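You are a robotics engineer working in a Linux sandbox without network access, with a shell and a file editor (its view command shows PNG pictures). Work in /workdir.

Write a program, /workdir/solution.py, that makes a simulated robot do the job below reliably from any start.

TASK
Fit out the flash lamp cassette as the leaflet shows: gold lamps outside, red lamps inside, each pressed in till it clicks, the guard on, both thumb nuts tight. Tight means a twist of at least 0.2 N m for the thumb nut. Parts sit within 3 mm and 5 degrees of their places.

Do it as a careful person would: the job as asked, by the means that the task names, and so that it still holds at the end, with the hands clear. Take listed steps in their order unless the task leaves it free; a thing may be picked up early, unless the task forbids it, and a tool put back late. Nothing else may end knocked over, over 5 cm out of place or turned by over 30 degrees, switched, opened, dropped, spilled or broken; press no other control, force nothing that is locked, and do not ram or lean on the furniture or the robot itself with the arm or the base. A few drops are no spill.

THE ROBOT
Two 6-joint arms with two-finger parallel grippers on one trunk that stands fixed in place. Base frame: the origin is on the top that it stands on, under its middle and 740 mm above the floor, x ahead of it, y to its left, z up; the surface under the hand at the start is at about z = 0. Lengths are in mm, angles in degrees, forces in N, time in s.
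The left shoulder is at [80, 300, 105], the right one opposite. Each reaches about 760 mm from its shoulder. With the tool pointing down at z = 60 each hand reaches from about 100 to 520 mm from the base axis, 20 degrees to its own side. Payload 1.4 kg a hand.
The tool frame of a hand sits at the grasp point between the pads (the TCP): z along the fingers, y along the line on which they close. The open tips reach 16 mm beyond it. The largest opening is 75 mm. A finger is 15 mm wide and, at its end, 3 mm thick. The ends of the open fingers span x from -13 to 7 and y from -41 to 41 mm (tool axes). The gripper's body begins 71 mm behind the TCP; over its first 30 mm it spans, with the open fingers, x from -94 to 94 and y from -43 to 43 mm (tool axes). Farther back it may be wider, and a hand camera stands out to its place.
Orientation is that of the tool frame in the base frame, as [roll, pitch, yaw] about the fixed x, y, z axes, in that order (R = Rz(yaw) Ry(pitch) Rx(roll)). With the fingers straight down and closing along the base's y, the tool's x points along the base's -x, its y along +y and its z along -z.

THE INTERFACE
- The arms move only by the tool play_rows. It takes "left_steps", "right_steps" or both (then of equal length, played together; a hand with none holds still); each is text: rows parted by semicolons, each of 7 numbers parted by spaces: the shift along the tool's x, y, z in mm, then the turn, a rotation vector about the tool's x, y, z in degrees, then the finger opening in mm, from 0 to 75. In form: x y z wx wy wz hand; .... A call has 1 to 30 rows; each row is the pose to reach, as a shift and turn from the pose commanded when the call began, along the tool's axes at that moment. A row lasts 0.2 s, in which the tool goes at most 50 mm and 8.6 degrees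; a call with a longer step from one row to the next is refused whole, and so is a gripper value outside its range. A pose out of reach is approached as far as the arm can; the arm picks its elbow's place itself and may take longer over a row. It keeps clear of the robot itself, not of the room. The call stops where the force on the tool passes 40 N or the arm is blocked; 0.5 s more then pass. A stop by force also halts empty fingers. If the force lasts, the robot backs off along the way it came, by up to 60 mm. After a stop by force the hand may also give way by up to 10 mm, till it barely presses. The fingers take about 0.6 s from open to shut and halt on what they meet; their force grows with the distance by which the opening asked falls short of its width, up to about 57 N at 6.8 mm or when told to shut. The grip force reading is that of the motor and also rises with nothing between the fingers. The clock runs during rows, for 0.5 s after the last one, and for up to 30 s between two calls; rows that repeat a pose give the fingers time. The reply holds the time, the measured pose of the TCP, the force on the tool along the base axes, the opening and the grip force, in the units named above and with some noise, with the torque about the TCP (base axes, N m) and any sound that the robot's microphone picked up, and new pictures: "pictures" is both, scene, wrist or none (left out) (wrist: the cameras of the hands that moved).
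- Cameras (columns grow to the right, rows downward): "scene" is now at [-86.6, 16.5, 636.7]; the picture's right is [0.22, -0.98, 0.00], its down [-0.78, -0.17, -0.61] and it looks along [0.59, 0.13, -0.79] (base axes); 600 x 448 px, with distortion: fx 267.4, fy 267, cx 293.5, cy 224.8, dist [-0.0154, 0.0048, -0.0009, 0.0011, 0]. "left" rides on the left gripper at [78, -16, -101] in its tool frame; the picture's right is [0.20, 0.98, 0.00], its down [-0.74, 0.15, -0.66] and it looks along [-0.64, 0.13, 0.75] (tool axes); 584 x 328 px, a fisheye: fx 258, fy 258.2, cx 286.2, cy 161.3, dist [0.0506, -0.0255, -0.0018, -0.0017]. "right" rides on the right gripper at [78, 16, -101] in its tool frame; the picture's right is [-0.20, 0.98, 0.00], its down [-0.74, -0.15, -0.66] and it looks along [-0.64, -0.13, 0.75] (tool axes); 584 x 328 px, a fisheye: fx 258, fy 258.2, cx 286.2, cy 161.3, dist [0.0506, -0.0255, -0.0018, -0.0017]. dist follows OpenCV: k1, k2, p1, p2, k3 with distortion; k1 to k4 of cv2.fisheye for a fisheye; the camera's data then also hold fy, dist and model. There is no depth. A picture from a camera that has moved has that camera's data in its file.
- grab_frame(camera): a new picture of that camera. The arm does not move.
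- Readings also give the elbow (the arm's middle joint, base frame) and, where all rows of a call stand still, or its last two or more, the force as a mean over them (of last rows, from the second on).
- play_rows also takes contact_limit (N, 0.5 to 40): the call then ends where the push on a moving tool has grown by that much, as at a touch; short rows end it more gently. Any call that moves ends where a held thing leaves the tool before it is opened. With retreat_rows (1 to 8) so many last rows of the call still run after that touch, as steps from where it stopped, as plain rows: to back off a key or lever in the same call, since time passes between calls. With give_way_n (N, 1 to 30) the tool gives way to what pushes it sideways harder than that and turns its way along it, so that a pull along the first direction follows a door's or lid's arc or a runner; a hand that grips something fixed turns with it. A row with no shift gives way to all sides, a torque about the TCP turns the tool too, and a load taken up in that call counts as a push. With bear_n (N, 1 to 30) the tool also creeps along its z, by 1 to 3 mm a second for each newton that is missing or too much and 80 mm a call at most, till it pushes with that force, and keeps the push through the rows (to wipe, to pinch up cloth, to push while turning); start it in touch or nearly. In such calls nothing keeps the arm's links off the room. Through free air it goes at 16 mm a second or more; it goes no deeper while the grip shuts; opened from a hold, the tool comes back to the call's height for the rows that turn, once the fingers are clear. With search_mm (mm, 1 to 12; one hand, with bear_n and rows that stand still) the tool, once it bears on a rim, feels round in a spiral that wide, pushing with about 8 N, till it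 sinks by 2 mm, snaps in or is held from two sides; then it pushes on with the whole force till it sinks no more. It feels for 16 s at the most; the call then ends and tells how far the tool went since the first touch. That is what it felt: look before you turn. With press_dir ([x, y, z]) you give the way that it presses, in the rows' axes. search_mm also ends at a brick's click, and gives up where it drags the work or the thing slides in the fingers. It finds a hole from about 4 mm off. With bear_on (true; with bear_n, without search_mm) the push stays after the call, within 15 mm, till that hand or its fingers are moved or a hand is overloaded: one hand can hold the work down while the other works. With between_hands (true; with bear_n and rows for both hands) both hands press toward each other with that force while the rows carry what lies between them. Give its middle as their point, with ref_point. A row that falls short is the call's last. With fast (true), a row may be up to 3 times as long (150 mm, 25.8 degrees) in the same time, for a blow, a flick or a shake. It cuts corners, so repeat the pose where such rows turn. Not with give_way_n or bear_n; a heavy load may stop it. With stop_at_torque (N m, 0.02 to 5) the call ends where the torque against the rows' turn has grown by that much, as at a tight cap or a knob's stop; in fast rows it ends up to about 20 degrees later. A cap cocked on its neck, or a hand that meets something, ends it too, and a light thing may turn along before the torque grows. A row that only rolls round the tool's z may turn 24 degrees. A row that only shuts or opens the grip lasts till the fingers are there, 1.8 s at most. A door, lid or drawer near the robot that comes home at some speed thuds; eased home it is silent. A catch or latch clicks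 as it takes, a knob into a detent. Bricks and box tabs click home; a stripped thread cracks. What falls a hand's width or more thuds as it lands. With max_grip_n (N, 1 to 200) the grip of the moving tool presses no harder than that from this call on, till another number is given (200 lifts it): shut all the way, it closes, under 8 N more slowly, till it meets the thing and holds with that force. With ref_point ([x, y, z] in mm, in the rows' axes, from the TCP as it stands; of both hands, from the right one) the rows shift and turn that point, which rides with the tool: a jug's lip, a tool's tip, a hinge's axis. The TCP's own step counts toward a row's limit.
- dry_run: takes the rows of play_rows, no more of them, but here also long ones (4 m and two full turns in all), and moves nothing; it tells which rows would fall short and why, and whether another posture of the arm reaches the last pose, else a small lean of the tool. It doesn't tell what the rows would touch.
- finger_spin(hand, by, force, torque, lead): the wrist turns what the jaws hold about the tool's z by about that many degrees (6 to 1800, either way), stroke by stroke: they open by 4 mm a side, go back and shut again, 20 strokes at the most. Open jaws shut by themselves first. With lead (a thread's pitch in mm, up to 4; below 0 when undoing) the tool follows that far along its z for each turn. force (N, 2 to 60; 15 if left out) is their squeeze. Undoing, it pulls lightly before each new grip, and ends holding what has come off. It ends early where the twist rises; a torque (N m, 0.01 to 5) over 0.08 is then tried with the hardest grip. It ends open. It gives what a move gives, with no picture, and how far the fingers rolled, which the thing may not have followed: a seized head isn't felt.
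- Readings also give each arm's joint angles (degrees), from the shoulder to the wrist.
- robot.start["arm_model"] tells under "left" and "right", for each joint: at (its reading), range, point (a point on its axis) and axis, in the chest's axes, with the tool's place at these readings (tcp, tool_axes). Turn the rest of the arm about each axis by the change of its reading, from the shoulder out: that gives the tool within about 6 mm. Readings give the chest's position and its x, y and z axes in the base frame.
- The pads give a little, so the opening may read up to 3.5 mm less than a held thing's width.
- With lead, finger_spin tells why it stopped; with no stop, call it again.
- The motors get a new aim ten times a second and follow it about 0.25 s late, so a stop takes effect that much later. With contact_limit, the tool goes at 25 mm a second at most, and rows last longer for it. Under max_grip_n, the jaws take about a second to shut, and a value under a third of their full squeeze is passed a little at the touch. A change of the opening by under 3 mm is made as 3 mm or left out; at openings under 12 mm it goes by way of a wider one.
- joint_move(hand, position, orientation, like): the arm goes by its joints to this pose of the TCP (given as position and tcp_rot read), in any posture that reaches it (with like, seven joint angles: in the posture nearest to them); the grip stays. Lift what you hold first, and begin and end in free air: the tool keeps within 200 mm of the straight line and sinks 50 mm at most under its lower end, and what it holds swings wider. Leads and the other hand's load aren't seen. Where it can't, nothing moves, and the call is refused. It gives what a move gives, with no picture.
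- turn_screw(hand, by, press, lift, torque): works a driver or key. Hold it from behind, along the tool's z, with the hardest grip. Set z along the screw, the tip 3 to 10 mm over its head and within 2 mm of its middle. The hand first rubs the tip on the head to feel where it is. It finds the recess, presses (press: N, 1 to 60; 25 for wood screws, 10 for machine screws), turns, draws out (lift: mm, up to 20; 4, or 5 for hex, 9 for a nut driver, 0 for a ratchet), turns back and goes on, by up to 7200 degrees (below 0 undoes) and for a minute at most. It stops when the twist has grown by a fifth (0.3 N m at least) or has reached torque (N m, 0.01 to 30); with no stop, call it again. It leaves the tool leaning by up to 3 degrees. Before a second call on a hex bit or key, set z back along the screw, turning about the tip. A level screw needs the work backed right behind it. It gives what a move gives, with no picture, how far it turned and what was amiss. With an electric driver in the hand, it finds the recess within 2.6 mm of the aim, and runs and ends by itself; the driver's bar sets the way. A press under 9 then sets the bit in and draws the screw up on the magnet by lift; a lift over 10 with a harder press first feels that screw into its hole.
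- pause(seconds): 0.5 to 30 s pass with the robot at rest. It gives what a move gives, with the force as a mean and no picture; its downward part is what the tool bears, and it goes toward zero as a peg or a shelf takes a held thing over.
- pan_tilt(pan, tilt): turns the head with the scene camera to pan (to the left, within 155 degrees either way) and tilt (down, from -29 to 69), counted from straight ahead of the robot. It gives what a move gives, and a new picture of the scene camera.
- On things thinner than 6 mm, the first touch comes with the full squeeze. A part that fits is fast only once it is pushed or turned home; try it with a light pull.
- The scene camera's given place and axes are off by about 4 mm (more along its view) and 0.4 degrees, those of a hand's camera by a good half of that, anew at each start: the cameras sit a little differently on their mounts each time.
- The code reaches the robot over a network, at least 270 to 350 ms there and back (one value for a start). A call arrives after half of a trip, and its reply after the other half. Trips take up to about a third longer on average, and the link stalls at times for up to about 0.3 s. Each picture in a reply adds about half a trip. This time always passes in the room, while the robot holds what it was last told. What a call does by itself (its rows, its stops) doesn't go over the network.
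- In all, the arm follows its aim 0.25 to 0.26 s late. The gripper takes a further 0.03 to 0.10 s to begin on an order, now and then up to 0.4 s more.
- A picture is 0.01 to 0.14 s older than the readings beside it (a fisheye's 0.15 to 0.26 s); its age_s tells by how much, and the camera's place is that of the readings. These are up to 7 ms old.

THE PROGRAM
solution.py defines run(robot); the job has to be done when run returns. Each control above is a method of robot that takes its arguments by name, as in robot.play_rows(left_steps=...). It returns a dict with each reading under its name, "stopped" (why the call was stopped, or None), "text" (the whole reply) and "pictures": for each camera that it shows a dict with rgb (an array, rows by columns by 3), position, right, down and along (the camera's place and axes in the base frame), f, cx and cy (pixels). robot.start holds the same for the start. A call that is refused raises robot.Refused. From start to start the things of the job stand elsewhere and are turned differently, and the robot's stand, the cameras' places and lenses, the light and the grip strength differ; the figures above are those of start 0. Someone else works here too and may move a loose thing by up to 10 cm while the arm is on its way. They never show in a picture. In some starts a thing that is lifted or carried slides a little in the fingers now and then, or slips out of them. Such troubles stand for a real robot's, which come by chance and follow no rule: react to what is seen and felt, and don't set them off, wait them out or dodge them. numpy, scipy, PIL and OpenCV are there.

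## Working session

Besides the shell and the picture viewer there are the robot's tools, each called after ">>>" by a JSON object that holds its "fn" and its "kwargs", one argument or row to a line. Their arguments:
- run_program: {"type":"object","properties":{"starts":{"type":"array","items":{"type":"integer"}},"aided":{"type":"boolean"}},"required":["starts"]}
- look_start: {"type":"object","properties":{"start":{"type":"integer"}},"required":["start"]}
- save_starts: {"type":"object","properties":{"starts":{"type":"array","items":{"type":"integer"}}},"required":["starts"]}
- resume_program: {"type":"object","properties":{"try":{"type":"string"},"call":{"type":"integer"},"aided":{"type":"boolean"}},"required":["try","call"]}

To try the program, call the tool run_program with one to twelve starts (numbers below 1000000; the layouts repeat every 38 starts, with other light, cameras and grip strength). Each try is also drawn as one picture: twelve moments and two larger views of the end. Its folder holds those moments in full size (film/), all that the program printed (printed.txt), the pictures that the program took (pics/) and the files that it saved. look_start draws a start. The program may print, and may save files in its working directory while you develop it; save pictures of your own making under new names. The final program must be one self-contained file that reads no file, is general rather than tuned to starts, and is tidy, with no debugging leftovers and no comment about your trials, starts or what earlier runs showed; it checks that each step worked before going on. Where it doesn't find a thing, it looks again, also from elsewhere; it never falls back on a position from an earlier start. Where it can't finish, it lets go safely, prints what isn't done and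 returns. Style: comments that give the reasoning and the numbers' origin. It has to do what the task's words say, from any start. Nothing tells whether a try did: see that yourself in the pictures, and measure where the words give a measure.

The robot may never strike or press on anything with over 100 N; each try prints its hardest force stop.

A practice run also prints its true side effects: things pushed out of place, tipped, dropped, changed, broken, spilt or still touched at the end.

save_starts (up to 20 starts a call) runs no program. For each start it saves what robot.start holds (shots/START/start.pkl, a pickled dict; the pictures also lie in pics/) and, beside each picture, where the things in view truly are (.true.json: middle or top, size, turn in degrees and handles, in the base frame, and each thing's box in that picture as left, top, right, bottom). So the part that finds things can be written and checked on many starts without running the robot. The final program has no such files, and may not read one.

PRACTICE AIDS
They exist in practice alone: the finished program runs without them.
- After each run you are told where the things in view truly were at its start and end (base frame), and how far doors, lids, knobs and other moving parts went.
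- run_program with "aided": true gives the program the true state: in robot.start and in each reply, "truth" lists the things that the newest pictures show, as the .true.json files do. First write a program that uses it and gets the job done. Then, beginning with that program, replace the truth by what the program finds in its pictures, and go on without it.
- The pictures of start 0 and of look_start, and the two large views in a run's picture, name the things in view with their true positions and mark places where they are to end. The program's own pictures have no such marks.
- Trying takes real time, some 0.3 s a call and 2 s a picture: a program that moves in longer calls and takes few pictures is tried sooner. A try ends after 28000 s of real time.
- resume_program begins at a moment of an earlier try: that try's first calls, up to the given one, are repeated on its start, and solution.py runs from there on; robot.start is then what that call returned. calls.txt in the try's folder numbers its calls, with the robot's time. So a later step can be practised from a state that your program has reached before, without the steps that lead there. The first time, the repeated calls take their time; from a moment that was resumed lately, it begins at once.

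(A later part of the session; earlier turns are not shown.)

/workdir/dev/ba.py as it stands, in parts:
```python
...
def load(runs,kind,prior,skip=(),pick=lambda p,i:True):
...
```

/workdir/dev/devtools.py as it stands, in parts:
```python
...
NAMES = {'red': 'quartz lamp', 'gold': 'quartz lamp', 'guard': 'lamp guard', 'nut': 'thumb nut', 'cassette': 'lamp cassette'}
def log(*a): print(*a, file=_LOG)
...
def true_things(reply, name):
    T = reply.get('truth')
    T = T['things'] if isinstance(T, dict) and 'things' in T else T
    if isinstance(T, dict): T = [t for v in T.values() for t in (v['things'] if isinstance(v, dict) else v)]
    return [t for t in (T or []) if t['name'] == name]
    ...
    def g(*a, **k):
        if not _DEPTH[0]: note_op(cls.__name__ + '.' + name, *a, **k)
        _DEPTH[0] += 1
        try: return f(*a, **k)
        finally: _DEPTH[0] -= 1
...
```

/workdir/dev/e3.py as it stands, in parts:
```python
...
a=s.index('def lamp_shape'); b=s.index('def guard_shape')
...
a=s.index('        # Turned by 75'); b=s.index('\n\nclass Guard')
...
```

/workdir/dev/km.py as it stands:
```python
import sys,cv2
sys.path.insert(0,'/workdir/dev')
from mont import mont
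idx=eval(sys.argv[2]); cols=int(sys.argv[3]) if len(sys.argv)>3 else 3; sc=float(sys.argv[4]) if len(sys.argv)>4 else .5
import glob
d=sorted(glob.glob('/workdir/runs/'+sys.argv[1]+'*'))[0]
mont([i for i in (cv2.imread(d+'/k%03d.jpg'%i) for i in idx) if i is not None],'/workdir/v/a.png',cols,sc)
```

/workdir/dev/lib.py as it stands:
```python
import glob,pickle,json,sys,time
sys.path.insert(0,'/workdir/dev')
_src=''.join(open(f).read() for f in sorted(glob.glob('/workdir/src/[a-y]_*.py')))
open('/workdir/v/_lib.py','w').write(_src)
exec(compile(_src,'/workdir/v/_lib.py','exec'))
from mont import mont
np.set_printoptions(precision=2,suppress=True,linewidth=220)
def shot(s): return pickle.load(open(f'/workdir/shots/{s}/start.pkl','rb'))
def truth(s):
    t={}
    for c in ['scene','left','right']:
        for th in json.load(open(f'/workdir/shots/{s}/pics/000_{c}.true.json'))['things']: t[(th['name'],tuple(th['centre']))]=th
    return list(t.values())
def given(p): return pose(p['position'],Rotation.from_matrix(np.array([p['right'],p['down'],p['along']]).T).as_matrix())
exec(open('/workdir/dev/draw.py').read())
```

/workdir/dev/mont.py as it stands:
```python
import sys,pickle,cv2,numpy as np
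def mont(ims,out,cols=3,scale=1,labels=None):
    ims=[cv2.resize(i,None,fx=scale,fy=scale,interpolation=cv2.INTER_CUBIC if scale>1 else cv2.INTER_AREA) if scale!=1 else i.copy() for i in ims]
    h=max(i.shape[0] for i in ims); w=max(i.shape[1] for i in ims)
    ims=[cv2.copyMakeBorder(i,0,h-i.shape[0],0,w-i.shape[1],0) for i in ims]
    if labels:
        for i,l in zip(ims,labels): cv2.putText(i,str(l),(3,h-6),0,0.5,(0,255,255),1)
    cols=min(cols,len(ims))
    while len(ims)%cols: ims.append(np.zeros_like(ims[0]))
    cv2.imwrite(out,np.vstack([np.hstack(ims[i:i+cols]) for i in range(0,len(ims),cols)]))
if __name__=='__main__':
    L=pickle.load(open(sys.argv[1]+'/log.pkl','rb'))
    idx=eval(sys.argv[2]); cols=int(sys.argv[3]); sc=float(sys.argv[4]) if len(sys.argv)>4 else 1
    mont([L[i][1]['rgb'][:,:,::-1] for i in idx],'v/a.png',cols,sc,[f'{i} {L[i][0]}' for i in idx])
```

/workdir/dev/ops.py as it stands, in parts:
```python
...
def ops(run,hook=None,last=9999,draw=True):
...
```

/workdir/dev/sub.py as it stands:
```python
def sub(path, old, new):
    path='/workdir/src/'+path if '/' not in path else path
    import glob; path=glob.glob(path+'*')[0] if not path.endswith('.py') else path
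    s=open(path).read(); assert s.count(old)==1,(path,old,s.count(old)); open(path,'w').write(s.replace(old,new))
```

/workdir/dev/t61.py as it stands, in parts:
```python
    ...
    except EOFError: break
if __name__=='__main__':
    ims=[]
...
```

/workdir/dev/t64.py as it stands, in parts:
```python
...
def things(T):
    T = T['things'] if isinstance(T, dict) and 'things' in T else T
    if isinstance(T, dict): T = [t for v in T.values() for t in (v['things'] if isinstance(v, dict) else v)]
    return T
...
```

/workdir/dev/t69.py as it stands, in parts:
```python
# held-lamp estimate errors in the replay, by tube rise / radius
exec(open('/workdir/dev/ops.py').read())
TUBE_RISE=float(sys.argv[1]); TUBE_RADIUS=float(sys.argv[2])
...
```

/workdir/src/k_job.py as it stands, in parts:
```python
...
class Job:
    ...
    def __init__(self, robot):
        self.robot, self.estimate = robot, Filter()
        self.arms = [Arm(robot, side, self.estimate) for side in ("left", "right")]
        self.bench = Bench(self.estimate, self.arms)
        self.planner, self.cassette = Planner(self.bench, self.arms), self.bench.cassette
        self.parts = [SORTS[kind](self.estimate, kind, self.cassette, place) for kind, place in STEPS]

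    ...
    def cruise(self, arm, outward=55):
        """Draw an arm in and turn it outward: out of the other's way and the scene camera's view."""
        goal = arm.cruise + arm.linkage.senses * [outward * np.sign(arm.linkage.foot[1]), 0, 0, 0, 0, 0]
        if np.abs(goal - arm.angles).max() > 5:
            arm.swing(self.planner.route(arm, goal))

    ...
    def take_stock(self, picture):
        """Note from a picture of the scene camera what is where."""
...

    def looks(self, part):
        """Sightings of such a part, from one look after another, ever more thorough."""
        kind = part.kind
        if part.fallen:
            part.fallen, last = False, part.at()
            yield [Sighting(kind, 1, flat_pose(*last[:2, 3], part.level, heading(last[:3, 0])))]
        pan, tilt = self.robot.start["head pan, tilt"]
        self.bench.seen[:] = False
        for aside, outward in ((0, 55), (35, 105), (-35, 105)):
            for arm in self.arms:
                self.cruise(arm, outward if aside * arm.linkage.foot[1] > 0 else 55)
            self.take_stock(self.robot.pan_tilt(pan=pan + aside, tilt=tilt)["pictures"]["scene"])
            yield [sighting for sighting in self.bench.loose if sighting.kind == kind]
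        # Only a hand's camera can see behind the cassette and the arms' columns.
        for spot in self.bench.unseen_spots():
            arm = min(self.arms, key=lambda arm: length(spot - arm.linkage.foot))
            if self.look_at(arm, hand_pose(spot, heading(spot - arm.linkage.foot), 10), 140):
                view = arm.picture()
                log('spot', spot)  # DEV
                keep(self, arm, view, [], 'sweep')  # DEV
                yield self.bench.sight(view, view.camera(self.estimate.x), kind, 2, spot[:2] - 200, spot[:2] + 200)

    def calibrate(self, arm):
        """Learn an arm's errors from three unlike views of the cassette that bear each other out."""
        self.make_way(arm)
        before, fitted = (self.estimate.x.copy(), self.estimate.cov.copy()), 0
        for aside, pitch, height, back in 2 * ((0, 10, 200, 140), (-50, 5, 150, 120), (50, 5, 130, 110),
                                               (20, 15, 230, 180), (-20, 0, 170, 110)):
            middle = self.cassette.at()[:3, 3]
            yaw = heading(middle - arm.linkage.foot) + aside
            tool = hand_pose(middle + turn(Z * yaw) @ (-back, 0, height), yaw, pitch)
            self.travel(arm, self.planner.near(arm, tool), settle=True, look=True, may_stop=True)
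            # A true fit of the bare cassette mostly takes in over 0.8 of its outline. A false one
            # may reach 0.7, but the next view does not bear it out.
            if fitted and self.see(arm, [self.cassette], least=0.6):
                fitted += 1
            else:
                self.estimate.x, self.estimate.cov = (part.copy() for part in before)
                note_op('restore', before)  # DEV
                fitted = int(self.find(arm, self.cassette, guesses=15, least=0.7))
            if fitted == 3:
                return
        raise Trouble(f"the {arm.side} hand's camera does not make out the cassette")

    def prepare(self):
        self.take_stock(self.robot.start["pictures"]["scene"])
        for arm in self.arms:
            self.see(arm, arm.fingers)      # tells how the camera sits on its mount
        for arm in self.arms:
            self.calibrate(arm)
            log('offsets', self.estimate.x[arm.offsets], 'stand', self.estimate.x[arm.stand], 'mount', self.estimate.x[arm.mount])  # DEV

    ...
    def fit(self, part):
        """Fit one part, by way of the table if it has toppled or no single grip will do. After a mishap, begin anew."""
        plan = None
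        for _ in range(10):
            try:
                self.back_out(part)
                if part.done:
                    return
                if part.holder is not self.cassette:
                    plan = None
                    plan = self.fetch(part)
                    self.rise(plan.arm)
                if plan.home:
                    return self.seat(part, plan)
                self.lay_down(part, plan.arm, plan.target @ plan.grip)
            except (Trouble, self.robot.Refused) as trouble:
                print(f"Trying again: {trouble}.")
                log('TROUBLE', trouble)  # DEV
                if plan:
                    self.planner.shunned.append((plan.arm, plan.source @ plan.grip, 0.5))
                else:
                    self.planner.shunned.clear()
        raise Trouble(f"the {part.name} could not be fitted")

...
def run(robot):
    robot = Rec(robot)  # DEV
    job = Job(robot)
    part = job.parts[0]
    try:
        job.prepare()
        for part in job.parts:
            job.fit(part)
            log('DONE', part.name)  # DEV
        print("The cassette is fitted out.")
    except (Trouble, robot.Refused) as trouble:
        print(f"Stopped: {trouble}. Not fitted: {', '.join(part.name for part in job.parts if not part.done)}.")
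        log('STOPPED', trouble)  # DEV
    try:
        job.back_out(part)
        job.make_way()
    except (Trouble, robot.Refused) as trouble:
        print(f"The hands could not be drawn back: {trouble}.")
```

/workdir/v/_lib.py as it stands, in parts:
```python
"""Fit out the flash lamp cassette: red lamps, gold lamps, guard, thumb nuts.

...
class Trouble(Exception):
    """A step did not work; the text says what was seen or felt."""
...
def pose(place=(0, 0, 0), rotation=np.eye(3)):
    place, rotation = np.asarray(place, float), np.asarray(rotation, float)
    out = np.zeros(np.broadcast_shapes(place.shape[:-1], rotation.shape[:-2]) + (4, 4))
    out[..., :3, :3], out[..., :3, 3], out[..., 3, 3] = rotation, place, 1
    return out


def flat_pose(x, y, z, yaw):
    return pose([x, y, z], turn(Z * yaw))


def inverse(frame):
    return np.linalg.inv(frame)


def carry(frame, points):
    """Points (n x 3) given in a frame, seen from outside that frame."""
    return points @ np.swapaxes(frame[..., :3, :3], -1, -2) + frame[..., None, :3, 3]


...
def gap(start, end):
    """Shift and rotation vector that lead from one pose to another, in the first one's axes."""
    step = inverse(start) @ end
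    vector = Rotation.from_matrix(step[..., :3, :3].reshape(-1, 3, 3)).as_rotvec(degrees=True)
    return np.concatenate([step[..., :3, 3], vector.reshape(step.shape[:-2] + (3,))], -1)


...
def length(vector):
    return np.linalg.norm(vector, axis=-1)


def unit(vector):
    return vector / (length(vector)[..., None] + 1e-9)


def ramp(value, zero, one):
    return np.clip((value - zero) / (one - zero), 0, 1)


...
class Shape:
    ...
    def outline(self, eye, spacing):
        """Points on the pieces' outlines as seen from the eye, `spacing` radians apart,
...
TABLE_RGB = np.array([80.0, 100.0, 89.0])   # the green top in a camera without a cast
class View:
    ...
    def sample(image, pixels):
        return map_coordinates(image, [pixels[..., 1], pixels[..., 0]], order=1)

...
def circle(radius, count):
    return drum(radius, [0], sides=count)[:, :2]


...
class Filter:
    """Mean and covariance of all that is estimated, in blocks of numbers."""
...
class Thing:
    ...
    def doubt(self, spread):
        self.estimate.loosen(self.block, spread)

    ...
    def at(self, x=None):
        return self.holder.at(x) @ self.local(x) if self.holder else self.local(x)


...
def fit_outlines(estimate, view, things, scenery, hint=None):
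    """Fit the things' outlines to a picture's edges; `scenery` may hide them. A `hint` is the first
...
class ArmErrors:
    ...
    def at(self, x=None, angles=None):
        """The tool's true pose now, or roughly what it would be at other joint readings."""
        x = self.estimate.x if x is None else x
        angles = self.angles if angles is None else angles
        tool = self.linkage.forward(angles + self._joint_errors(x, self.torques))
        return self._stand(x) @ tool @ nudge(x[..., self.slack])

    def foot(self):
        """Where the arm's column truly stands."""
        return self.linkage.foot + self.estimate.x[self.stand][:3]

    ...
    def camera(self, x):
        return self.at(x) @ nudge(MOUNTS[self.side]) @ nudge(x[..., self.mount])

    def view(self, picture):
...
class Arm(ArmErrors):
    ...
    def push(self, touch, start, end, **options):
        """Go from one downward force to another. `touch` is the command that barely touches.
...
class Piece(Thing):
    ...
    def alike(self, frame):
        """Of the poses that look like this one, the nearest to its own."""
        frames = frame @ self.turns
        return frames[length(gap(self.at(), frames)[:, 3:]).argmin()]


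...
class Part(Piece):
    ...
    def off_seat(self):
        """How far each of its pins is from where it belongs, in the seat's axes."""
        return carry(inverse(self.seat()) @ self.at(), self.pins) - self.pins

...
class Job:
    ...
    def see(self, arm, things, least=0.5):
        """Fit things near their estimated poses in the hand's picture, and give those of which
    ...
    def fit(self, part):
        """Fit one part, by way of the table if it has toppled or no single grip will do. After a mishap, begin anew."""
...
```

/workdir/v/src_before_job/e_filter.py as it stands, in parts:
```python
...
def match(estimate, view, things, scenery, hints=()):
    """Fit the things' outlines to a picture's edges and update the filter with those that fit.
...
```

```bash
cd /workdir && n=$(grep -n "^TROUBLE" runs/032_start26/log.txt | head -1 | cut -d: -f1); sed -n "$((n-16)),$((n+2))p" runs/032_start26/log.txt | cut -c1-200; grep -B3 "^TROUBLE" runs/032_start26/log.txt | grep pic | cut -c1-200
```

```text
  [ 437.0] l 14 [520.4 528.4  40. ] F [-1.7 -1.2 -0.6] w 39.5 g 0 tw 0.02    
  pic 047 see guar 0.89/383 | guar [529 535  10]/177/0 err [-10.4   8.8   0.1]
  [ 440.7] l 13 [519.  534.2  18.9] F [-0.2 -0.2  0.3] w 39.5 g 0 tw 0.02    
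  [ 442.4] l  3 [518.1 534.5  18.9] F [ 0.7 -0.1  1.8] w 13.6 g 52 tw 0.02    
  tips at 0.8
  pic 048 see guar 0.91/314 | guar [529 535  10]/177/0 err [-10.6   7.5  -0.1]
  [ 444.5] l  5 [514.8 520.8  30.9] F [ 0.8  0.5 -3.4] w 13.6 g 52 tw -0.01    
  [ 446.5] l  5 [502.9 515.2  91.5] F [ 0.   0.3 -3.6] w 13.6 g 52 tw -0.00    
  [ 452.8] l 27 [336.5 222.7 101.2] F [-0.1  0.5 -3.4] w 13.6 g 52 tw 0.00    
  pic 049 see cass 0.60/222 guar 0.79/311 |  guar in cass [ 2.6  4.4 92. ] tilt 2 err [ 0.1  1.7 -0.1]
  [ 456.5] l 12 [335.7 219.5  83.2] F [-0.3 -0.2 -3.8] w 13.6 g 52 tw -0.05    
  pic 050 see cass 0.61/210 guar 0.82/314 |  guar in cass [-0.  0. 75.] tilt 1 err [-0.5  1.5 -0.5]
over [ 0.  0. 26.] [ 0.5 -1.3 25.   0.5 -1.8 24. ] in hand [-0.3  4.  -0.6  0.3  0.1  0.2]
  [ 460.1] l 12 [335.9 218.8  75.7] F [-0.2 -0.1 -3.2] w 13.6 g 52 tw -0.01    
  pic 051 see cass 0.42/232 guar 0.85/312 |  guar in cass [-0.3 -0.9 67. ] tilt 0 err [-0.2  1.5 -0. ]
  pic 052 find  | cass [342 207  27]/-161/0 err [-1.8  2.4 -0. ]
TROUBLE the cassette is not where it was
  [ 462.4] l  4 [335.9 219.   84. ] F [-0.5  0.1 -4.7] w 13.6 g 52 tw -0.01    
  [ 464.3] l  5 [331.6 227.4 104.7] F [ 0.5 -0.7 -4.1] w 13.6 g 52 tw -0.00    
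  pic 051 see cass 0.42/232 guar 0.85/312 |  guar in cass [-0.3 -0.9 67. ] tilt 0 err [-0.2  1.5 -0. ]
  pic 052 find  | cass [342 207  27]/-161/0 err [-1.8  2.4 -0. ]
  pic 061 see cass 0.44/214 guar 0.81/294 |  guar in cass [-0.3 -0.9 68. ] tilt 0 err [-0.1  1.5 -0.3]
  pic 062 find  | cass [342 207  27]/-161/0 err [-2.1  0.2  0. ]
  pic 069 see cass 0.43/200 guar 0.79/284 |  guar in cass [ 0.6 -1.3 68. ] tilt 0 err [-0.7  1.1 -0.2]
  pic 070 find  | cass [342 207  27]/-161/0 err [-1.7  0.8  0. ]
  pic 076 see cass 0.35/212 guar 0.85/317 |  guar in cass [-0.  0. 68.] tilt 0 err [ 0.1  1.2 -0.2]
  pic 077 find  | cass [342 207  27]/-161/0 err [-2.5  0.5  0. ]
```

```bash
cd /workdir && python3 dev/km.py 032_start26 "[49,51,76,83]" 2 0.7; grep -n "^PLAN guard" runs/032_start26/log.txt; cat > dev/t70.py <<'E'
# lowest shares by situation
import glob,re,sys,numpy as np,collections
S=collections.defaultdict(list)
for run in sys.argv[1:]:
  for d in sorted(glob.glob('/workdir/runs/%s*'%run)):
    for l in open(d+'/log.txt'):
        m=re.match(r'  pic (\d+) (see|find) (.*?) *\|',l)
        if not m: continue
        ts=re.findall(r'(\w+) ([\d.]+)/(\d+)',m[3]); key=m[2]+' '+'+'.join(t[0] if t[0] not in('red','gold') else 'lamp' for t in ts)
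        for t in ts: S[key+' : '+(t[0] if t[0] not in('red','gold') else 'lamp')].append((float(t[1]),d.split('/')[-1][:3]+'_'+d.split('start')[-1],int(m[1])))
for k,v in sorted(S.items()):
    v.sort(); a=np.array([x[0] for x in v]); seen=[]; 
    for x in v:
        if x[1] not in [y[1] for y in seen]: seen.append(x)
    print('%-32s %4d'%(k,len(v)),np.percentile(a,[1,5,25,50]).round(2),' '.join('%.2f@%s:%d'%x for x in seen[:4]))
E
python3 dev/t70.py 032 031 029
```

```text
266:PLAN guard left home cost 2.3 {'_pitch': 22.0, '_roll': 0.0, '_back': 0.0} [519.2 544.6] -> [340.1 210.8] 0.0
301:PLAN guard left home cost 2.5 {'_pitch': 26.0, '_roll': 0.0, '_back': 0.0} [522.1 537. ] -> [340.2 209.4] 0.0
345:PLAN guard left home cost 0.8 {'_pitch': 30.0, '_roll': 0.0, '_back': 0.0} [524.9 532. ] -> [339.9 207.3] 0.0
383:PLAN guard left home cost 2.8 {'_pitch': 22.0, '_roll': 0.0, '_back': 0.0} [529.1 528.5] -> [340.3 207.8] 0.0
418:PLAN guard left home cost 3.2 {'_pitch': 14.0, '_roll': 0.0, '_back': 38.0} [530.7 527.6] -> [339.5 207.5] 0.0
find cass : cass                   42 [0.66 0.71 0.83 0.84] 0.66@029_20:2 0.66@032_23:2 0.71@029_37:5 0.71@029_7:2
find guar : guar                   23 [0.93 0.95 0.98 0.99] 0.93@032_26:63 0.98@029_37:54 0.98@032_23:85 0.98@032_34:52
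find lamp : lamp                  131 [0.86 0.89 0.96 0.98] 0.85@029_21:30 0.89@032_25:38 0.90@032_27:33 0.91@032_30:33
find nut : nut                     52 [0.91 0.93 1.   1.  ] 0.90@032_23:92 0.91@031_19:20 0.93@029_10:55 0.93@032_27:56
see cass : cass                    80 [0.7  0.73 0.82 0.87] 0.69@032_26:6 0.70@032_24:6 0.72@029_10:3 0.72@029_20:5
see cass+guar : cass              119 [0.42 0.47 0.58 0.66] 0.35@032_26:76 0.50@029_18:55 0.50@032_34:59 0.51@029_37:58
see cass+guar : guar              119 [0.63 0.74 0.8  0.85] 0.54@032_24:59 0.63@032_27:55 0.72@032_23:91 0.74@029_18:51
see cass+guar+nut : cass          728 [0.31 0.38 0.56 0.66] 0.21@032_35:88 0.26@032_31:93 0.27@032_29:85 0.30@029_18:101
see cass+guar+nut : guar          728 [0.55 0.6  0.71 0.78] 0.48@032_34:124 0.49@032_24:74 0.53@032_29:88 0.58@029_10:126
see cass+guar+nut : nut           728 [0.73 0.83 0.92 0.96] 0.23@032_26:88 0.31@032_30:67 0.69@032_31:106 0.69@032_34:124
see cass+lamp : cass              605 [0.62 0.67 0.76 0.8 ] 0.52@032_25:37 0.56@029_7:41 0.61@032_23:84 0.62@032_26:43
see cass+lamp : lamp              605 [0.43 0.57 0.73 0.82] 0.26@029_21:28 0.43@032_23:39 0.43@032_24:27 0.49@029_10:19
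see fing+fing : fing               80 [0.85 0.95 0.97 1.  ] 0.79@032_33:0 0.86@032_29:0 0.89@032_32:0 0.95@029_7:1
see guar : guar                    46 [0.88 0.89 0.93 0.95] 0.87@032_26:64 0.89@032_33:53 0.91@029_18:50 0.91@032_25:58
see lamp : lamp                   256 [0.   0.44 0.89 0.95] 0.00@032_25:9 0.00@032_30:24 0.00@032_31:16 0.00@032_34:41
see nut : nut                      98 [0.   0.76 0.96 1.  ] 0.00@029_18:59 0.00@031_22:15 0.67@031_19:107 0.81@029_7:60
```

View /workdir/v/a.png

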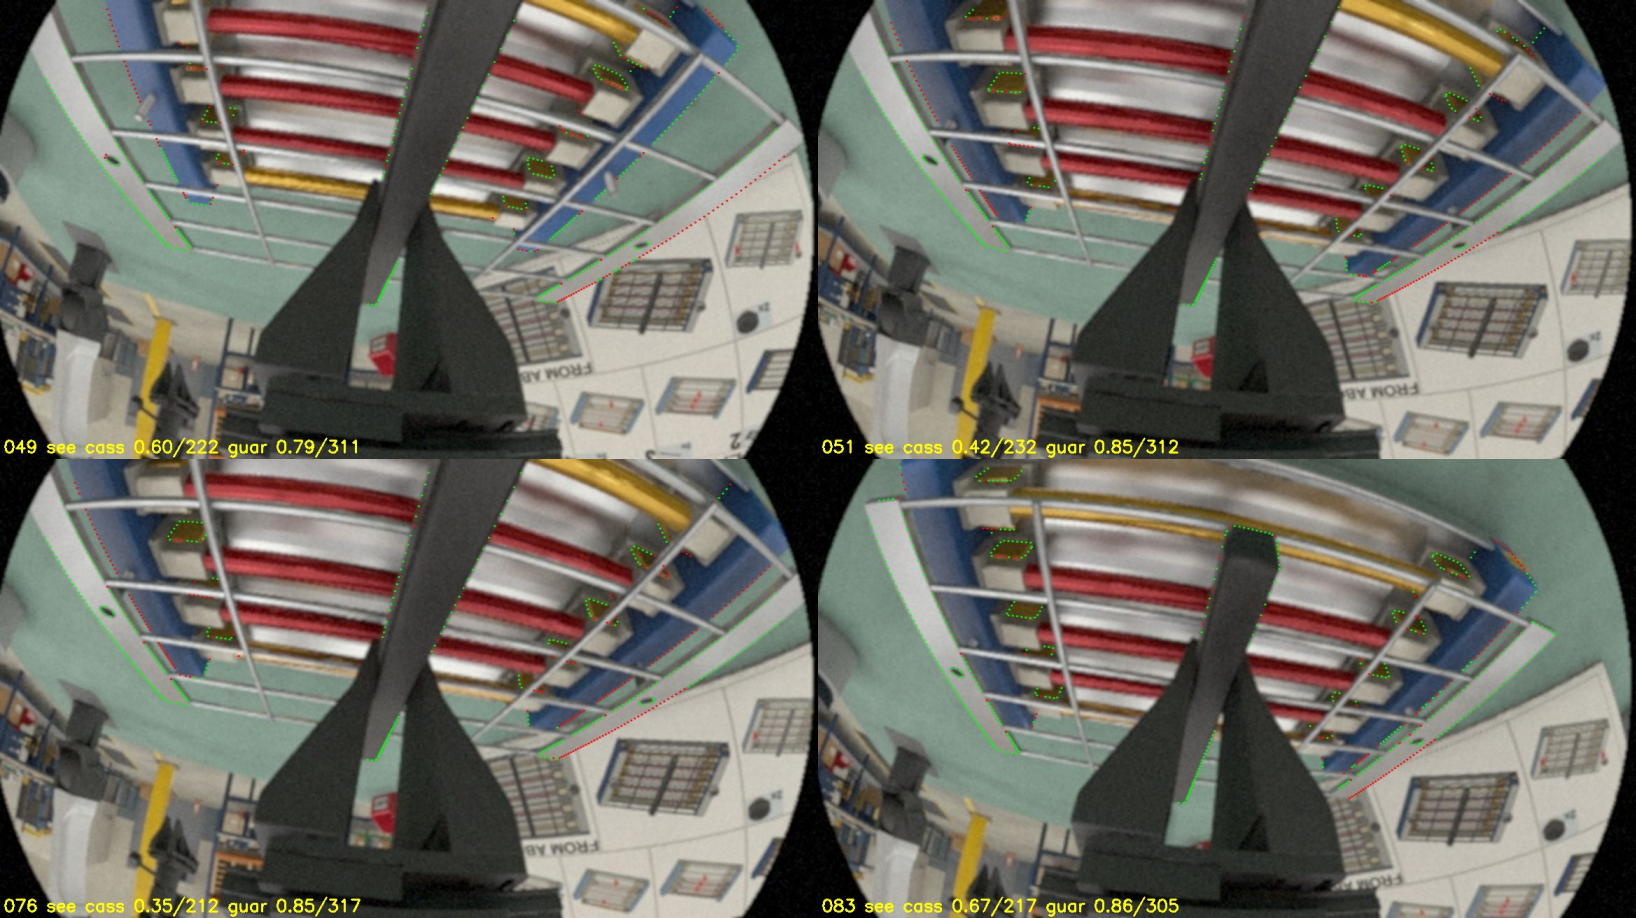

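```bash
cd /workdir && cat > dev/t71.py <<'E'
exec(open('/workdir/dev/ops.py').read())
ims=[]
def hook(job,arm,view,things,n):
    if n in (49,51):
        t=job.cassette; sp,ac,col,d,f,_,_=t.seen; b=col=='blue'
        print(n,'blue',b.sum(),'found',(f&b).sum(),'on',(f&b&(abs(d)<1.2)).sum(),'gold',(~b).sum(),(f&~b).sum(),(f&~b&(abs(d)<1.2)).sum())
        rgb=np.log(cv2.GaussianBlur(view.rgb,(0,0),.6)*TABLE_RGB/view.table+8)
        for i in np.where(b&~(f&(abs(d)<1.2)))[0][::9]:
            L=sp[i]+ac[i]*np.arange(-5,4.1)[:,None]
            print(sp[i].astype(int),f[i],'%.1f'%d[i],'b-r',view.sample(rgb[...,2]-rgb[...,0],L).round(2).tolist().__repr__().replace(' ','')[:0],' '.join('%3d'%v for v in 100*view.sample(rgb[...,2]-rgb[...,0],L)),'| b-g',' '.join('%3d'%v for v in 100*view.sample(rgb[...,2]-rgb[...,1],L)))
        im=cv2.resize((255*(view.rgb[...,::-1]/255)**.8).astype(np.uint8),None,fx=5,fy=5,interpolation=cv2.INTER_CUBIC)
        for s,dd,ff in zip(sp,d,f): cv2.circle(im,tuple(((s+.5)*5-.5).round().astype(int)),2,(0,255,0) if ff and abs(dd)<1.2 else (0,0,255) if ff else (0,255,255),-1)
        ims.extend([im[:800,200:1000][:,:700],im[:1000,1850:2750][200:1000,:800][:,:700]])
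ops('032_start26',hook,51,draw=False)
mont(ims,'/workdir/v/a.png',4,.6)
E
python3 dev/t71.py
```

```text
49 blue 117 found 78 on 71 gold 100 78 63
[149 145] True -1.2 b-r   65  66  60  51  38  25  16  12  11  11 | b-g  36  35  30  22  11   1  -5  -9 -10 -10
[98 69] False -0.0 b-r   35  36  37  37  32  24  16  12  11  10 | b-g  23  23  22  19  12   4  -2  -6  -8  -9
[83 29] False -0.3 b-r   50  50  49  46  39  29  20  13   9   8 | b-g  30  30  28  25  19   9   0  -5  -8  -9
[381 179] False -0.0 b-r    7  15  27  40  46  41  28  13   3  -5 | b-g   5   9  17  23  25  18   6  -2  -7  -9
[370 177] False 0.6 b-r    4  11  21  34  39  34  24  16  11   9 | b-g   2   7  13  19  19  12   2  -5  -9 -11
[366 163] False -2.0 b-r    2   4   6   9  10   8   5   5   6   7 | b-g   0   1   2   3   1  -2  -6 -10 -11 -11
51 blue 110 found 17 on 17 gold 122 99 78
[127 153] False -0.2 b-r   51  50  47  44  37  26  19  14  11   7 | b-g  32  30  27  23  15   7   0  -2  -4  -4
[117 139] False -0.1 b-r   16  23  29  34  29  20  14  11   8   6 | b-g  10  14  16  16  10   1  -4  -7  -9  -9
[100 113] False -0.2 b-r   37  37  35  30  23  17  12   8   5   2 | b-g  26  24  21  16   9   1  -4  -8  -9 -10
[78 73] False -0.2 b-r   24  23  23  22  20  16  12   9   6   3 | b-g  15  15  14  10   5   0  -5  -8  -8  -8
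[63 43] False -0.7 b-r    1   2   3   3   2   1   3   5   4   3 | b-g  -1   0   0   0  -2  -4  -5  -6  -6  -6
[399 192] False 0.1 b-r   55  56  53  46  34  16   2  -3  -5  -5 | b-g  32  33  30  26  18   8   0  -4  -6  -6
[432 169] False 0.3 b-r   46  44  42  37  32  24  18  14  11   9 | b-g  27  28  28  24  15   4  -2  -7 -10 -10
[460 149] False -0.2 b-r   52  50  48  45  37  27  19  14  12  12 | b-g  29  29  27  23  14   4  -2  -6  -8  -9
[485 130] False 0.0 b-r   47  46  44  42  37  26  17  13  12  12 | b-g  26  27  25  21  12   2  -4  -8 -10 -10
[518 103] False 0.1 b-r   42  41  40  38  33  24  15  11  10  10 | b-g  24  24  25  23  15   5  -3  -8  -9 -11
[385 196] False -0.5 b-r   62  55  41  24   9  -1  -5  -6  -6  -7 | b-g  36  32  26  16   6  -1  -4  -5  -5  -6
```

View /workdir/v/a.png

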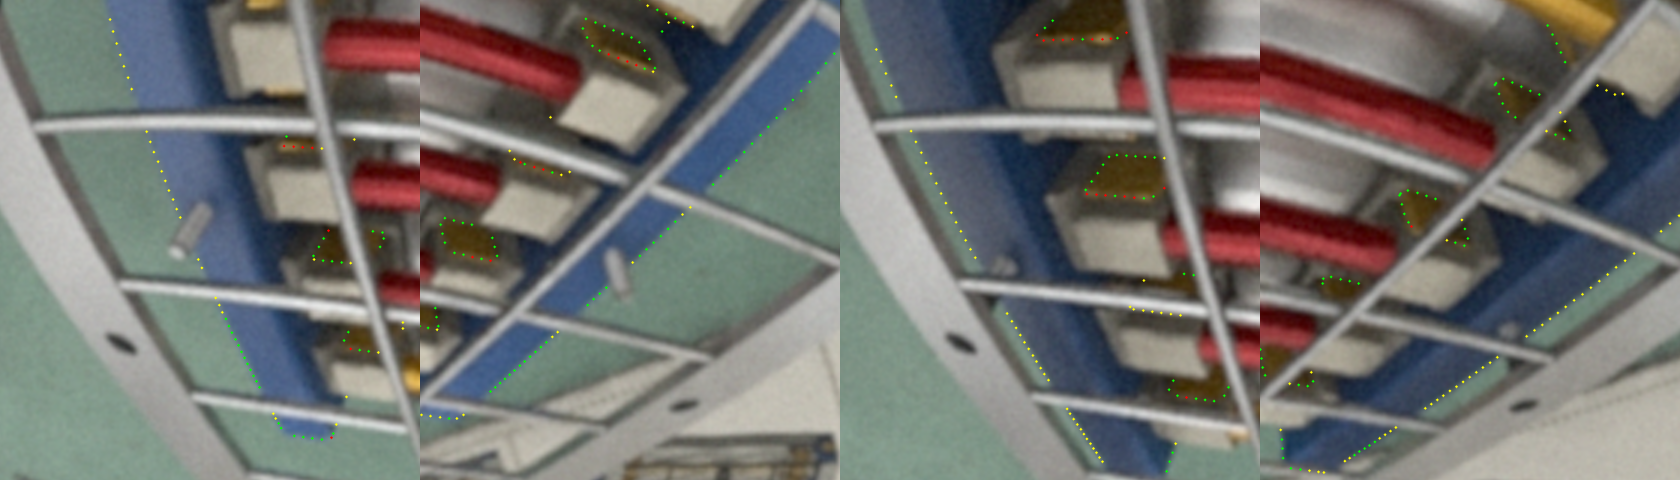

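```bash
cd /workdir && n=$(grep -n "^PLAN gold left home cost 1.2" runs/032_start23/log.txt | head -1 | cut -d: -f1); sed -n "$n,$((n+150))p" runs/032_start23/log.txt | grep -E "PLAN|pic .* in cass|^over \[ *\S+ +\S+ +-|click|TROUBLE" | sed 's/  */ /g' | cut -c1-150
```

```text
PLAN gold left home cost 1.2 {'_pitch': 30.0, '_roll': 6.0, '_back': 66.0} [ 496.5 -185.7] -> [441.4 289.5] 0.0
 pic 039 see cass 0.72/199 gold 0.43/37 | gold in cass [ -3.3 -74.7 83. ] tilt 1 err [1.4 0.8 1.4]
 pic 040 see gold 0.46/35 | gold in cass [ -3.3 -74.7 83. ] tilt 1 err [ 1.7 0.9 -0.7]
 pic 041 see cass 0.76/257 gold 0.81/36 | gold in cass [ 0.3 -76.9 50. ] tilt 2 err [1.2 0.7 0. ]
 pic 042 see cass 0.76/252 gold 0.83/36 | gold in cass [ -0.4 -78.1 41. ] tilt 1 err [1.4 1.2 1.1]
 pic 043 see cass 0.77/248 gold 0.89/38 | gold in cass [ -1.9 -76.4 41. ] tilt 0 err [2. 0.1 1.1]
 pic 044 see cass 0.79/286 gold 0.86/21 | gold in cass [ 0.1 -75.9 28. ] tilt 2 err [ 1.7 -0.3 -0.2]
over [-0. 0. -2.] [-1.7 -0.1 1.6 -1.8 0.5 5.9] in hand [-2.2 -0.4 0.8 -0.1 -0.3 -0.2]
 pic 045 see cass 0.75/272 gold 0.86/37 | gold in cass [ 1.1 -75.7 49. ] tilt 2 err [ 1.7 -0.2 1.1]
 pic 046 see cass 0.78/251 gold 0.82/40 | gold in cass [ 1.1 -75.7 41. ] tilt 2 err [ 2.2 -0.2 0.7]
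 pic 047 see cass 0.75/251 gold 0.92/39 | gold in cass [ -0.9 -76.2 42. ] tilt 2 err [ 2.6 -0.1 0.6]
 pic 048 see cass 0.78/265 gold 0.79/24 | gold in cass [ -1.1 -75.2 31. ] tilt 5 err [ 2.2 -0.8 -0.5]
over [-1.9 0.5 -2. ] [-1. -0.2 2.7 -1.1 0.2 10.4] in hand [-2.5 -0.2 2.7 -0.1 -1.8 -0.1]
 pic 049 see cass 0.76/270 gold 0.78/40 | gold in cass [ -3.3 -74.7 49. ] tilt 4 err [ 1.6 -0.3 1.3]
 pic 050 see cass 0.73/258 gold 0.68/40 | gold in cass [ -4. -75.9 42. ] tilt 4 err [2.1 0.1 1. ]
 pic 051 see cass 0.76/254 gold 0.43/44 | gold in cass [ -1.9 -76.4 32. ] tilt 7 err [ 1.5 -0.5 -2.5]
 pic 052 see gold 0.76/45 | gold in cass [ -1.9 -76.4 32. ] tilt 7 err [0.1 0.4 1.8]
over [ 1.9 -0.5 -2. ] [ 2.1 0.7 1.7 1.4 -0.7 18. ] in hand [-1.4 -1.2 8.5 -0.1 -7. -1.2]
 pic 053 see cass 0.73/301 gold 0.76/46 | gold in cass [ 4.2 -76. 47. ] tilt 7 err [-0.4 -0.1 2.4]
 pic 054 see cass 0.78/269 gold 0.60/45 | gold in cass [ 3.5 -77.2 42. ] tilt 7 err [ 0.5 -0. 1.7]
 pic 055 see cass 0.82/266 gold 0.78/45 | gold in cass [ 2. -75.5 38. ] tilt 7 err [ 0.6 -0.2 1.9]
 pic 056 see cass 0.78/276 gold 0.76/45 | gold in cass [ 4.2 -76. 41. ] tilt 7 err [-0.3 0.5 2.7]
 pic 057 see cass 0.79/276 gold 0.80/46 | gold in cass [ 4.2 -76. 39. ] tilt 7 err [-0.6 0.1 2.9]
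 pic 058 see cass 0.77/270 gold 0.73/44 | gold in cass [ 0.3 -76.9 27. ] tilt 6 err [-1.2 0.5 1.5]
over [-3.9 1. -2. ] [ 0.9 1.2 1.5 0.8 -0.4 7.6] in hand [ 0.1 -1.3 8.6 -0.2 -7.5 -1.5]
TROUBLE the gold lamp stays up on the rim of its place
PLAN gold left home cost 2.2 {'_pitch': 30.0, '_roll': 6.0, '_back': 66.0} [ 499. -188.2] -> [441.2 289.8] 0.0
PLAN gold left home cost 1.7 {'_pitch': 30.0, '_roll': 6.0, '_back': 66.0} [ 500.7 -186.2] -> [441.2 289.9] 0.0
 pic 063 see cass 0.71/249 gold 0.50/34 | gold in cass [ -0.9 -76.2 82. ] tilt 1 err [1.2 0.9 0.7]
 pic 064 see cass 0.76/270 gold 0.88/34 | gold in cass [ -0.7 -77.1 48. ] tilt 1 err [0.3 1.1 1. ]
 pic 065 see cass 0.77/261 gold 0.91/34 | gold in cass [ -2.8 -76.6 41. ] tilt 1 err [1.1 0.6 1.1]
 pic 066 see cass 0.74/252 gold 0.92/36 | gold in cass [ -1.9 -76.4 41. ] tilt 1 err [1.4 0.4 1.2]
 pic 067 see cass 0.82/310 gold 0.84/19 | gold in cass [ 0.1 -75.9 26. ] tilt 1 err [ 0.8 -0. 1.3]
over [-0. 0. -2.] [-0.8 0.1 1.2 -0.9 -0.2 5.4] in hand [-0.4 -0.4 0.3 -0.3 -0.2 -0.4]
 pic 068 see cass 0.74/269 gold 0.83/36 | gold in cass [ 2. -75.5 48. ] tilt 1 err [1.3 0.9 1.8]
 pic 069 see cass 0.79/252 gold 0.91/35 | gold in cass [ 1.5 -77.7 41. ] tilt 1 err [0.5 0.3 1.7]
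 pic 070 see cass 0.78/254 gold 0.81/37 | gold in cass [ 1.1 -75.7 40. ] tilt 1 err [ 1.4 -0.2 1.6]
 pic 071 see cass 0.85/305 gold 0.89/19 | gold in cass [ 0.1 -75.9 26. ] tilt 1 err [ 0.8 -0.1 0.9]
over [-1.9 0.5 -2. ] [-0.9 0.1 1.6 -0.9 -0.1 4.2] in hand [-0.7 -0.3 0.1 -0.2 -0. -0.2]
```

```bash
cd /workdir && python3 - <<'E'
import sys; sys.path.insert(0,'dev')
from sub import sub
sub('c_','''        # Edges need only a step in a class: a contact is greyer than its cap, a bore darker than its nut.
''','''        # Edges need only a step in a class: a contact is greyer than its cap, a bore darker than its
        # nut, and a glossy bar is bluer than the table even where it mirrors the grey guard.
        out["bar"] = ramp(blue - green, -0.08, 0.3) * ramp(blue - red, -0.1, 0.2)
''')
sub('b_','''sharp.append(("blue", bar))''','''sharp.append(("bar", bar))''')
sub('k_','''            arm.push(touch, 4, 0)
            if arm.clicks or part.off_seat()[:, 2].max() < part.entered:
''','''            height = part.off_seat()[:, 2].max()
            arm.push(touch, 4, 0)
            if arm.clicks or height < part.entered:
''')
sub('h_','''((2, 2, 3.5), (-4.5, 0, 3.5), (-3, -2, 0))''','''((2, 2, 3.5), (-5.5, 0, 3.5), (-4, -2, 0))''')
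sub('h_','''    seat_costs = 3 * (_lean > 0.75)     # from there on a finger hides the far cap
''','''    # With more lean a finger hides the far cap; held farther back, it tips in the jaws when pressed.
    seat_costs = 3 * ((_lean > 0.75) | (_back > 60))
''')
E
cat > dev/t72.py <<'E'
# replay runs with the present src (+ a patch in $PATCH); errors of held parts at the hover and shares. usage: t72.py TAG runs...
exec(open('/workdir/dev/ops.py').read())
exec(os.environ.get('PATCH',''))
def log(*a): pass
def one(run):
    R=[]
    def hook(job,arm,view,things,n):
        t=things[-1]; rec=dict(run=run,n=n,side=arm.side,kinds=[u.kind for u in things],shares=[u.seen[-1] if hasattr(u,'seen') else np.nan for u in things],err=None)
        for u in things:
            if hasattr(u,'seen'): del u.seen
        L=true_things(arm.reply,NAMES.get(t.kind)); C=true_things(arm.reply,'lamp cassette')
        if t.holder is arm and len(things)>1 and L and C and t.kind!='finger':
            mid=carry(t.at(),np.array([[0,0,{'guard':10,'nut':9}.get(t.kind,0)]]))[0]; u=min(L,key=lambda u:length(np.array(u['centre'])-mid))
            ct=job.cassette.alike(flat_pose(*C[0]['centre'][:2],0,C[0]['yaw'])); ce=job.cassette.at()
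            a,b=carry(inverse(ce),mid[None])[0],carry(inverse(ct),np.array([u['centre']]))[0]
            f=unit(-arm.at()[:3,0]*(1,1,0)); e=ce[:3,:3]@(a-b)
            if abs(t.off_seat()[:,2].mean()-t.rim-4)<3.5: rec['err']=np.array([e@f,e@np.cross(Z,f),e[2]])
        R.append(rec)
    try: ops(run,hook,draw=False)
    except Exception as e: print(run,repr(e)[:100])
    return R
def report(R):
    for kinds in (('red','gold'),('guard',),('nut',)):
        for side in ('left','right'):
            e=np.array([r['err'] for r in R if r['err'] is not None and r['side']==side and r['kinds'][-1] in kinds])
            if len(e): print(kinds[0],side,len(e),'mean',e.mean(0).round(2),'std',e.std(0).round(2),'max',abs(e).max(0).round(1))
    S={}
    for r in R:
        ks=['lamp' if k in('red','gold') else k[:4] for k in r['kinds']]
        for k,s in zip(ks,r['shares']): S.setdefault('+'.join(dict.fromkeys(ks))+':'+k,[]).append(s)
    for k,v in sorted(S.items()):
        if 'cass' in k: print('%-22s %4d'%(k,len(v)),np.nanpercentile(v,[0,1,5,25,50]).round(2),'nan',np.isnan(v).sum())
if __name__=='__main__':
    import multiprocessing as mp
    runs=[d.split('/')[-1] for run in sys.argv[2:] for d in sorted(glob.glob('/workdir/runs/%s'%run))]
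    with mp.Pool(2) as p: R=sum(p.map(one,runs,1),[])
    pickle.dump(R,open('/workdir/v/t72_%s.pkl'%sys.argv[1],'wb')); report(R)
E
export OMP_NUM_THREADS=1 OPENBLAS_NUM_THREADS=1; (time python3 dev/t72.py bar '032_start2[3-9]' '032_start3[0-5]') > v/t72_bar.txt 2>&1; cat v/t72_bar.txt
```

```text
red left 69 mean [-1.  -0.2  0.7] std [0.8 0.4 0.4] max [3.3 1.2 1.9]
red right 83 mean [-1.   0.1  0.7] std [0.7 0.5 0.7] max [2.3 1.2 2.7]
guard left 37 mean [-0.5  0.1 -0. ] std [0.7 0.4 0.3] max [1.9 1.4 0.5]
nut left 35 mean [ 0.3  0.1 -0.1] std [0.7 0.8 0.5] max [2.  1.5 1.2]
nut right 7 mean [ 0.4 -0.2 -0.4] std [0.8 0.4 0.5] max [1.4 0.7 1. ]
cass+guar+nut:cass      480 [0.3 0.4 0.5 0.6 0.7] nan 0
cass+guar+nut:guar      480 [0.5 0.5 0.6 0.7 0.8] nan 0
cass+guar+nut:nut       480 [0.2 0.7 0.8 0.9 1. ] nan 0
cass+guar:cass           81 [0.7 0.7 0.8 0.8 0.8] nan 0
cass+guar:guar           81 [0.5 0.5 0.7 0.8 0.8] nan 0
cass+lamp:cass          354 [0.6 0.7 0.7 0.8 0.8] nan 0
cass+lamp:lamp          354 [0.4 0.5 0.6 0.8 0.8] nan 0
cass:cass                77 [0.7 0.7 0.7 0.8 0.9] nan 4

real	2m6.671s
user	4m2.985s
sys	0m3.202s
```

```bash
cd /workdir && cat > dev/t73.py <<'E'
# calibration: shares of true fits and of fits forced half a pitch off
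exec(open('/workdir/dev/ops.py').read())
def log(*a): pass
def one(run):
    R=[]
    def hook(job,arm,view,things,n):
        t=things[0]
        if t.kind!='cassette' or len(things)>1 or not hasattr(t,'seen'): return
        def sh():
            _,_,col,d,f,_,s=t.seen; ok=f&(abs(d)<1.2); return s,ok[col=='bar'].mean(),ok[col=='gold'].mean()
        R.append((0,*sh())); est=job.estimate; x,cov=est.x.copy(),est.cov.copy(); hint=inverse(view.camera(x))@t.at(x)
        for off in (19,-19,38,-38):
            t.doubt([10,30,3,2,2,3]); fit=fit_outlines(est,view,[t],[],hint@pose(Y*off)); g=gap(hint,inverse(view.camera(fit.x))@t.at(fit.x))
            if abs(g[1])>8: R.append((abs(off),*sh()))
            est.x,est.cov=x.copy(),cov.copy()
    try: ops(run,hook,7,draw=False)
    except Exception as e: print(run,repr(e)[:100])
    return R
import multiprocessing as mp
runs=[d.split('/')[-1] for run in sys.argv[1:] for d in sorted(glob.glob('/workdir/runs/%s'%run))]
with mp.Pool(2) as p: R=np.array(sum(p.map(one,runs,1),[]))
np.set_printoptions(precision=2)
for o in (0,19,38):
    r=R[R[:,0]==o]; print(o,len(r)); [print('   ',k,np.nanpercentile(r[:,i+1],[0,1,5,50,95,99,100])) for i,k in enumerate(('all','bar','gold'))]
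E
export OMP_NUM_THREADS=1 OPENBLAS_NUM_THREADS=1; python3 dev/t73.py '032*' '031*' '029*' '023*' '022*' 2>&1 | grep -v Warn | tail -14
```

```text
0 228
    all [0.25 0.67 0.72 0.88 0.94 0.96 0.98]
    bar [0.45 0.79 0.87 0.96 0.99 1.   1.  ]
    gold [0.1  0.33 0.47 0.83 0.94 0.97 0.98]
19 454
    all [0.1  0.47 0.49 0.56 0.62 0.63 0.65]
    bar [0.11 0.46 0.5  0.73 0.82 0.84 0.85]
    gold [0.1  0.24 0.3  0.44 0.58 0.63 0.65]
38 456
    all [0.18 0.51 0.56 0.66 0.75 0.78 0.83]
    bar [0.25 0.4  0.45 0.69 0.8  0.82 0.84]
    gold [0.11 0.28 0.41 0.65 0.8  0.84 0.87]
```

```bash
cd /workdir && python3 - <<'E'
import sys; sys.path.insert(0,'dev')
from sub import sub
sub('k_','''            # A true fit of the bare cassette mostly takes in over 0.8 of its outline. A false one
            # may reach 0.7, but the next view does not bear it out.
            if fitted and self.see(arm, [self.cassette], least=0.6):''','''            # A true fit of the bare cassette takes in some 0.9 of its outline, one that is
            # half a slot off 0.65 at the most.
            if fitted and self.see(arm, [self.cassette], least=0.66):''')
E
export OMP_NUM_THREADS=1 OPENBLAS_NUM_THREADS=1; PATCH='
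_see=Job.see
def see2(s,arm,things,least=.5):
    if len(things)==2 and things[1].kind=="guard" and things[1].holder is arm:
        L=[p for p in s.parts[:5]]
        for p in L:
            if not getattr(p,"_d",0): p._d=1; p.put(p.frame,[0.7,.15,.2,.1,.1,.05],s.cassette)
        things=[things[0],*L,things[1]]
    return _see(s,arm,things,least)
Job.see=see2' python3 dev/t72.py lamps '032_start2[3-9]' '032_start3[0-5]' 2>&1 | grep -E "guard|lamp\+guar"
```

```text
guard left 37 mean [-0.3  0.2 -0.1] std [0.6 0.4 0.3] max [1.6 1.4 0.7]
cass+lamp+guar:cass      81 [0.7 0.7 0.7 0.8 0.8] nan 0
cass+lamp+guar:guar      81 [0.5 0.5 0.7 0.8 0.8] nan 0
cass+lamp+guar:lamp     405 [0.5 0.6 0.7 0.9 0.9] nan 0
```

```bash
cd /workdir && python3 - <<'E'
import sys; sys.path.insert(0,'dev')
from sub import sub
sub('k_','''    def looks(self, part):
''','''    def surveys(self):
        """Take stock again and again: ahead, then to either side with that side's arm turned away."""
        pan, tilt = self.robot.start["head pan, tilt"]
        self.bench.seen[:] = False
        for aside in (0, 35, -35):
            for arm in self.arms:
                self.cruise(arm, 105 if aside * arm.linkage.foot[1] > 0 else 55)
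            self.take_stock(self.robot.pan_tilt(pan=pan + aside, tilt=tilt)["pictures"]["scene"])
            yield

    def looks(self, part):
''')
sub('k_','''        pan, tilt = self.robot.start["head pan, tilt"]
        self.bench.seen[:] = False
        for aside, outward in ((0, 55), (35, 105), (-35, 105)):
            for arm in self.arms:
                self.cruise(arm, outward if aside * arm.linkage.foot[1] > 0 else 55)
            self.take_stock(self.robot.pan_tilt(pan=pan + aside, tilt=tilt)["pictures"]["scene"])
            yield [''','''        for _ in self.surveys():
            yield [''')
sub('k_','''        """Learn an arm's errors from three unlike views of the cassette that bear each other out."""''','''        """Learn an arm's errors from three unlike views of the cassette that bear each other out.
        Tell whether it got them."""''')
sub('k_','''            if fitted == 3:
                return
        raise Trouble(f"the {arm.side} hand's camera does not make out the cassette")
''','''            if fitted == 3:
                return True
        self.estimate.x, self.estimate.cov = before
        return False
''')
sub('k_','''            self.calibrate(arm)
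''','''            if not (self.calibrate(arm) or any(self.calibrate(arm) for _ in self.surveys())):
                raise Trouble(f"the {arm.side} hand's camera does not make out the cassette")
''')
sub('k_','''        self.robot, self.estimate = robot, Filter()
''','''        self.robot, self.estimate = robot, Filter()
        self.mishaps = Trouble, robot.Refused, ValueError       # the last is a sum that has no answer
''')
sub('k_','''            except (Trouble, self.robot.Refused) as trouble:''','''            except self.mishaps as trouble:''')
s=open('src/k_job.py').read().replace('except (Trouble, robot.Refused) as','except job.mishaps as'); open('src/k_job.py','w').write(s)
E
cat > dev/t74.py <<'E'
exec(open('/workdir/dev/lib.py').read())
ims=[]
for s in (0,3,7,11,15,19,23,27,31,35,9,21):
    p=shot(s)['pictures']['scene']; L=[t for t in json.load(open(f'/workdir/shots/{s}/pics/000_scene.true.json'))['things'] if t['name']=='leaflet']
    if not L: continue
    l,t,r,b=L[0]['box']; ims.append(cv2.resize(p['rgb'][max(t,0):b,l:r,::-1],(420,360),interpolation=cv2.INTER_CUBIC))
mont(ims,'/workdir/v/a.png',4,1)
E
python3 dev/t74.py; OMP_NUM_THREADS=1 timeout 550 python3 dev/fake2.py 2>&1 | awk '{print $1,$2,$4}' | tr '\n' ';'
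```

```text
0 ok 236;1 ok 222;2 ok 238;3 ok 224;4 ok 236;5 ok 230;6 ok 254;7 ok 250;8 ok 236;9 ok 222;10 ok 237;11 ok 224;12 ok 222;13 ok 254;14 ok 224;15 ok 222;16 ok 237;17 ok 236;18 ok 252;19 ok 236;20 ok 258;21 ok 236;22 ok 222;23 ok 250;24 ok 252;25 ok 236;26 ok 222;27 ok 261;28 ok 260;29 ok 238;30 ok 236;31 ok 222;32 ok 232;33 ok 222;34 ok 248;35 ok 222;36 ok 223;37 ok 222;
```

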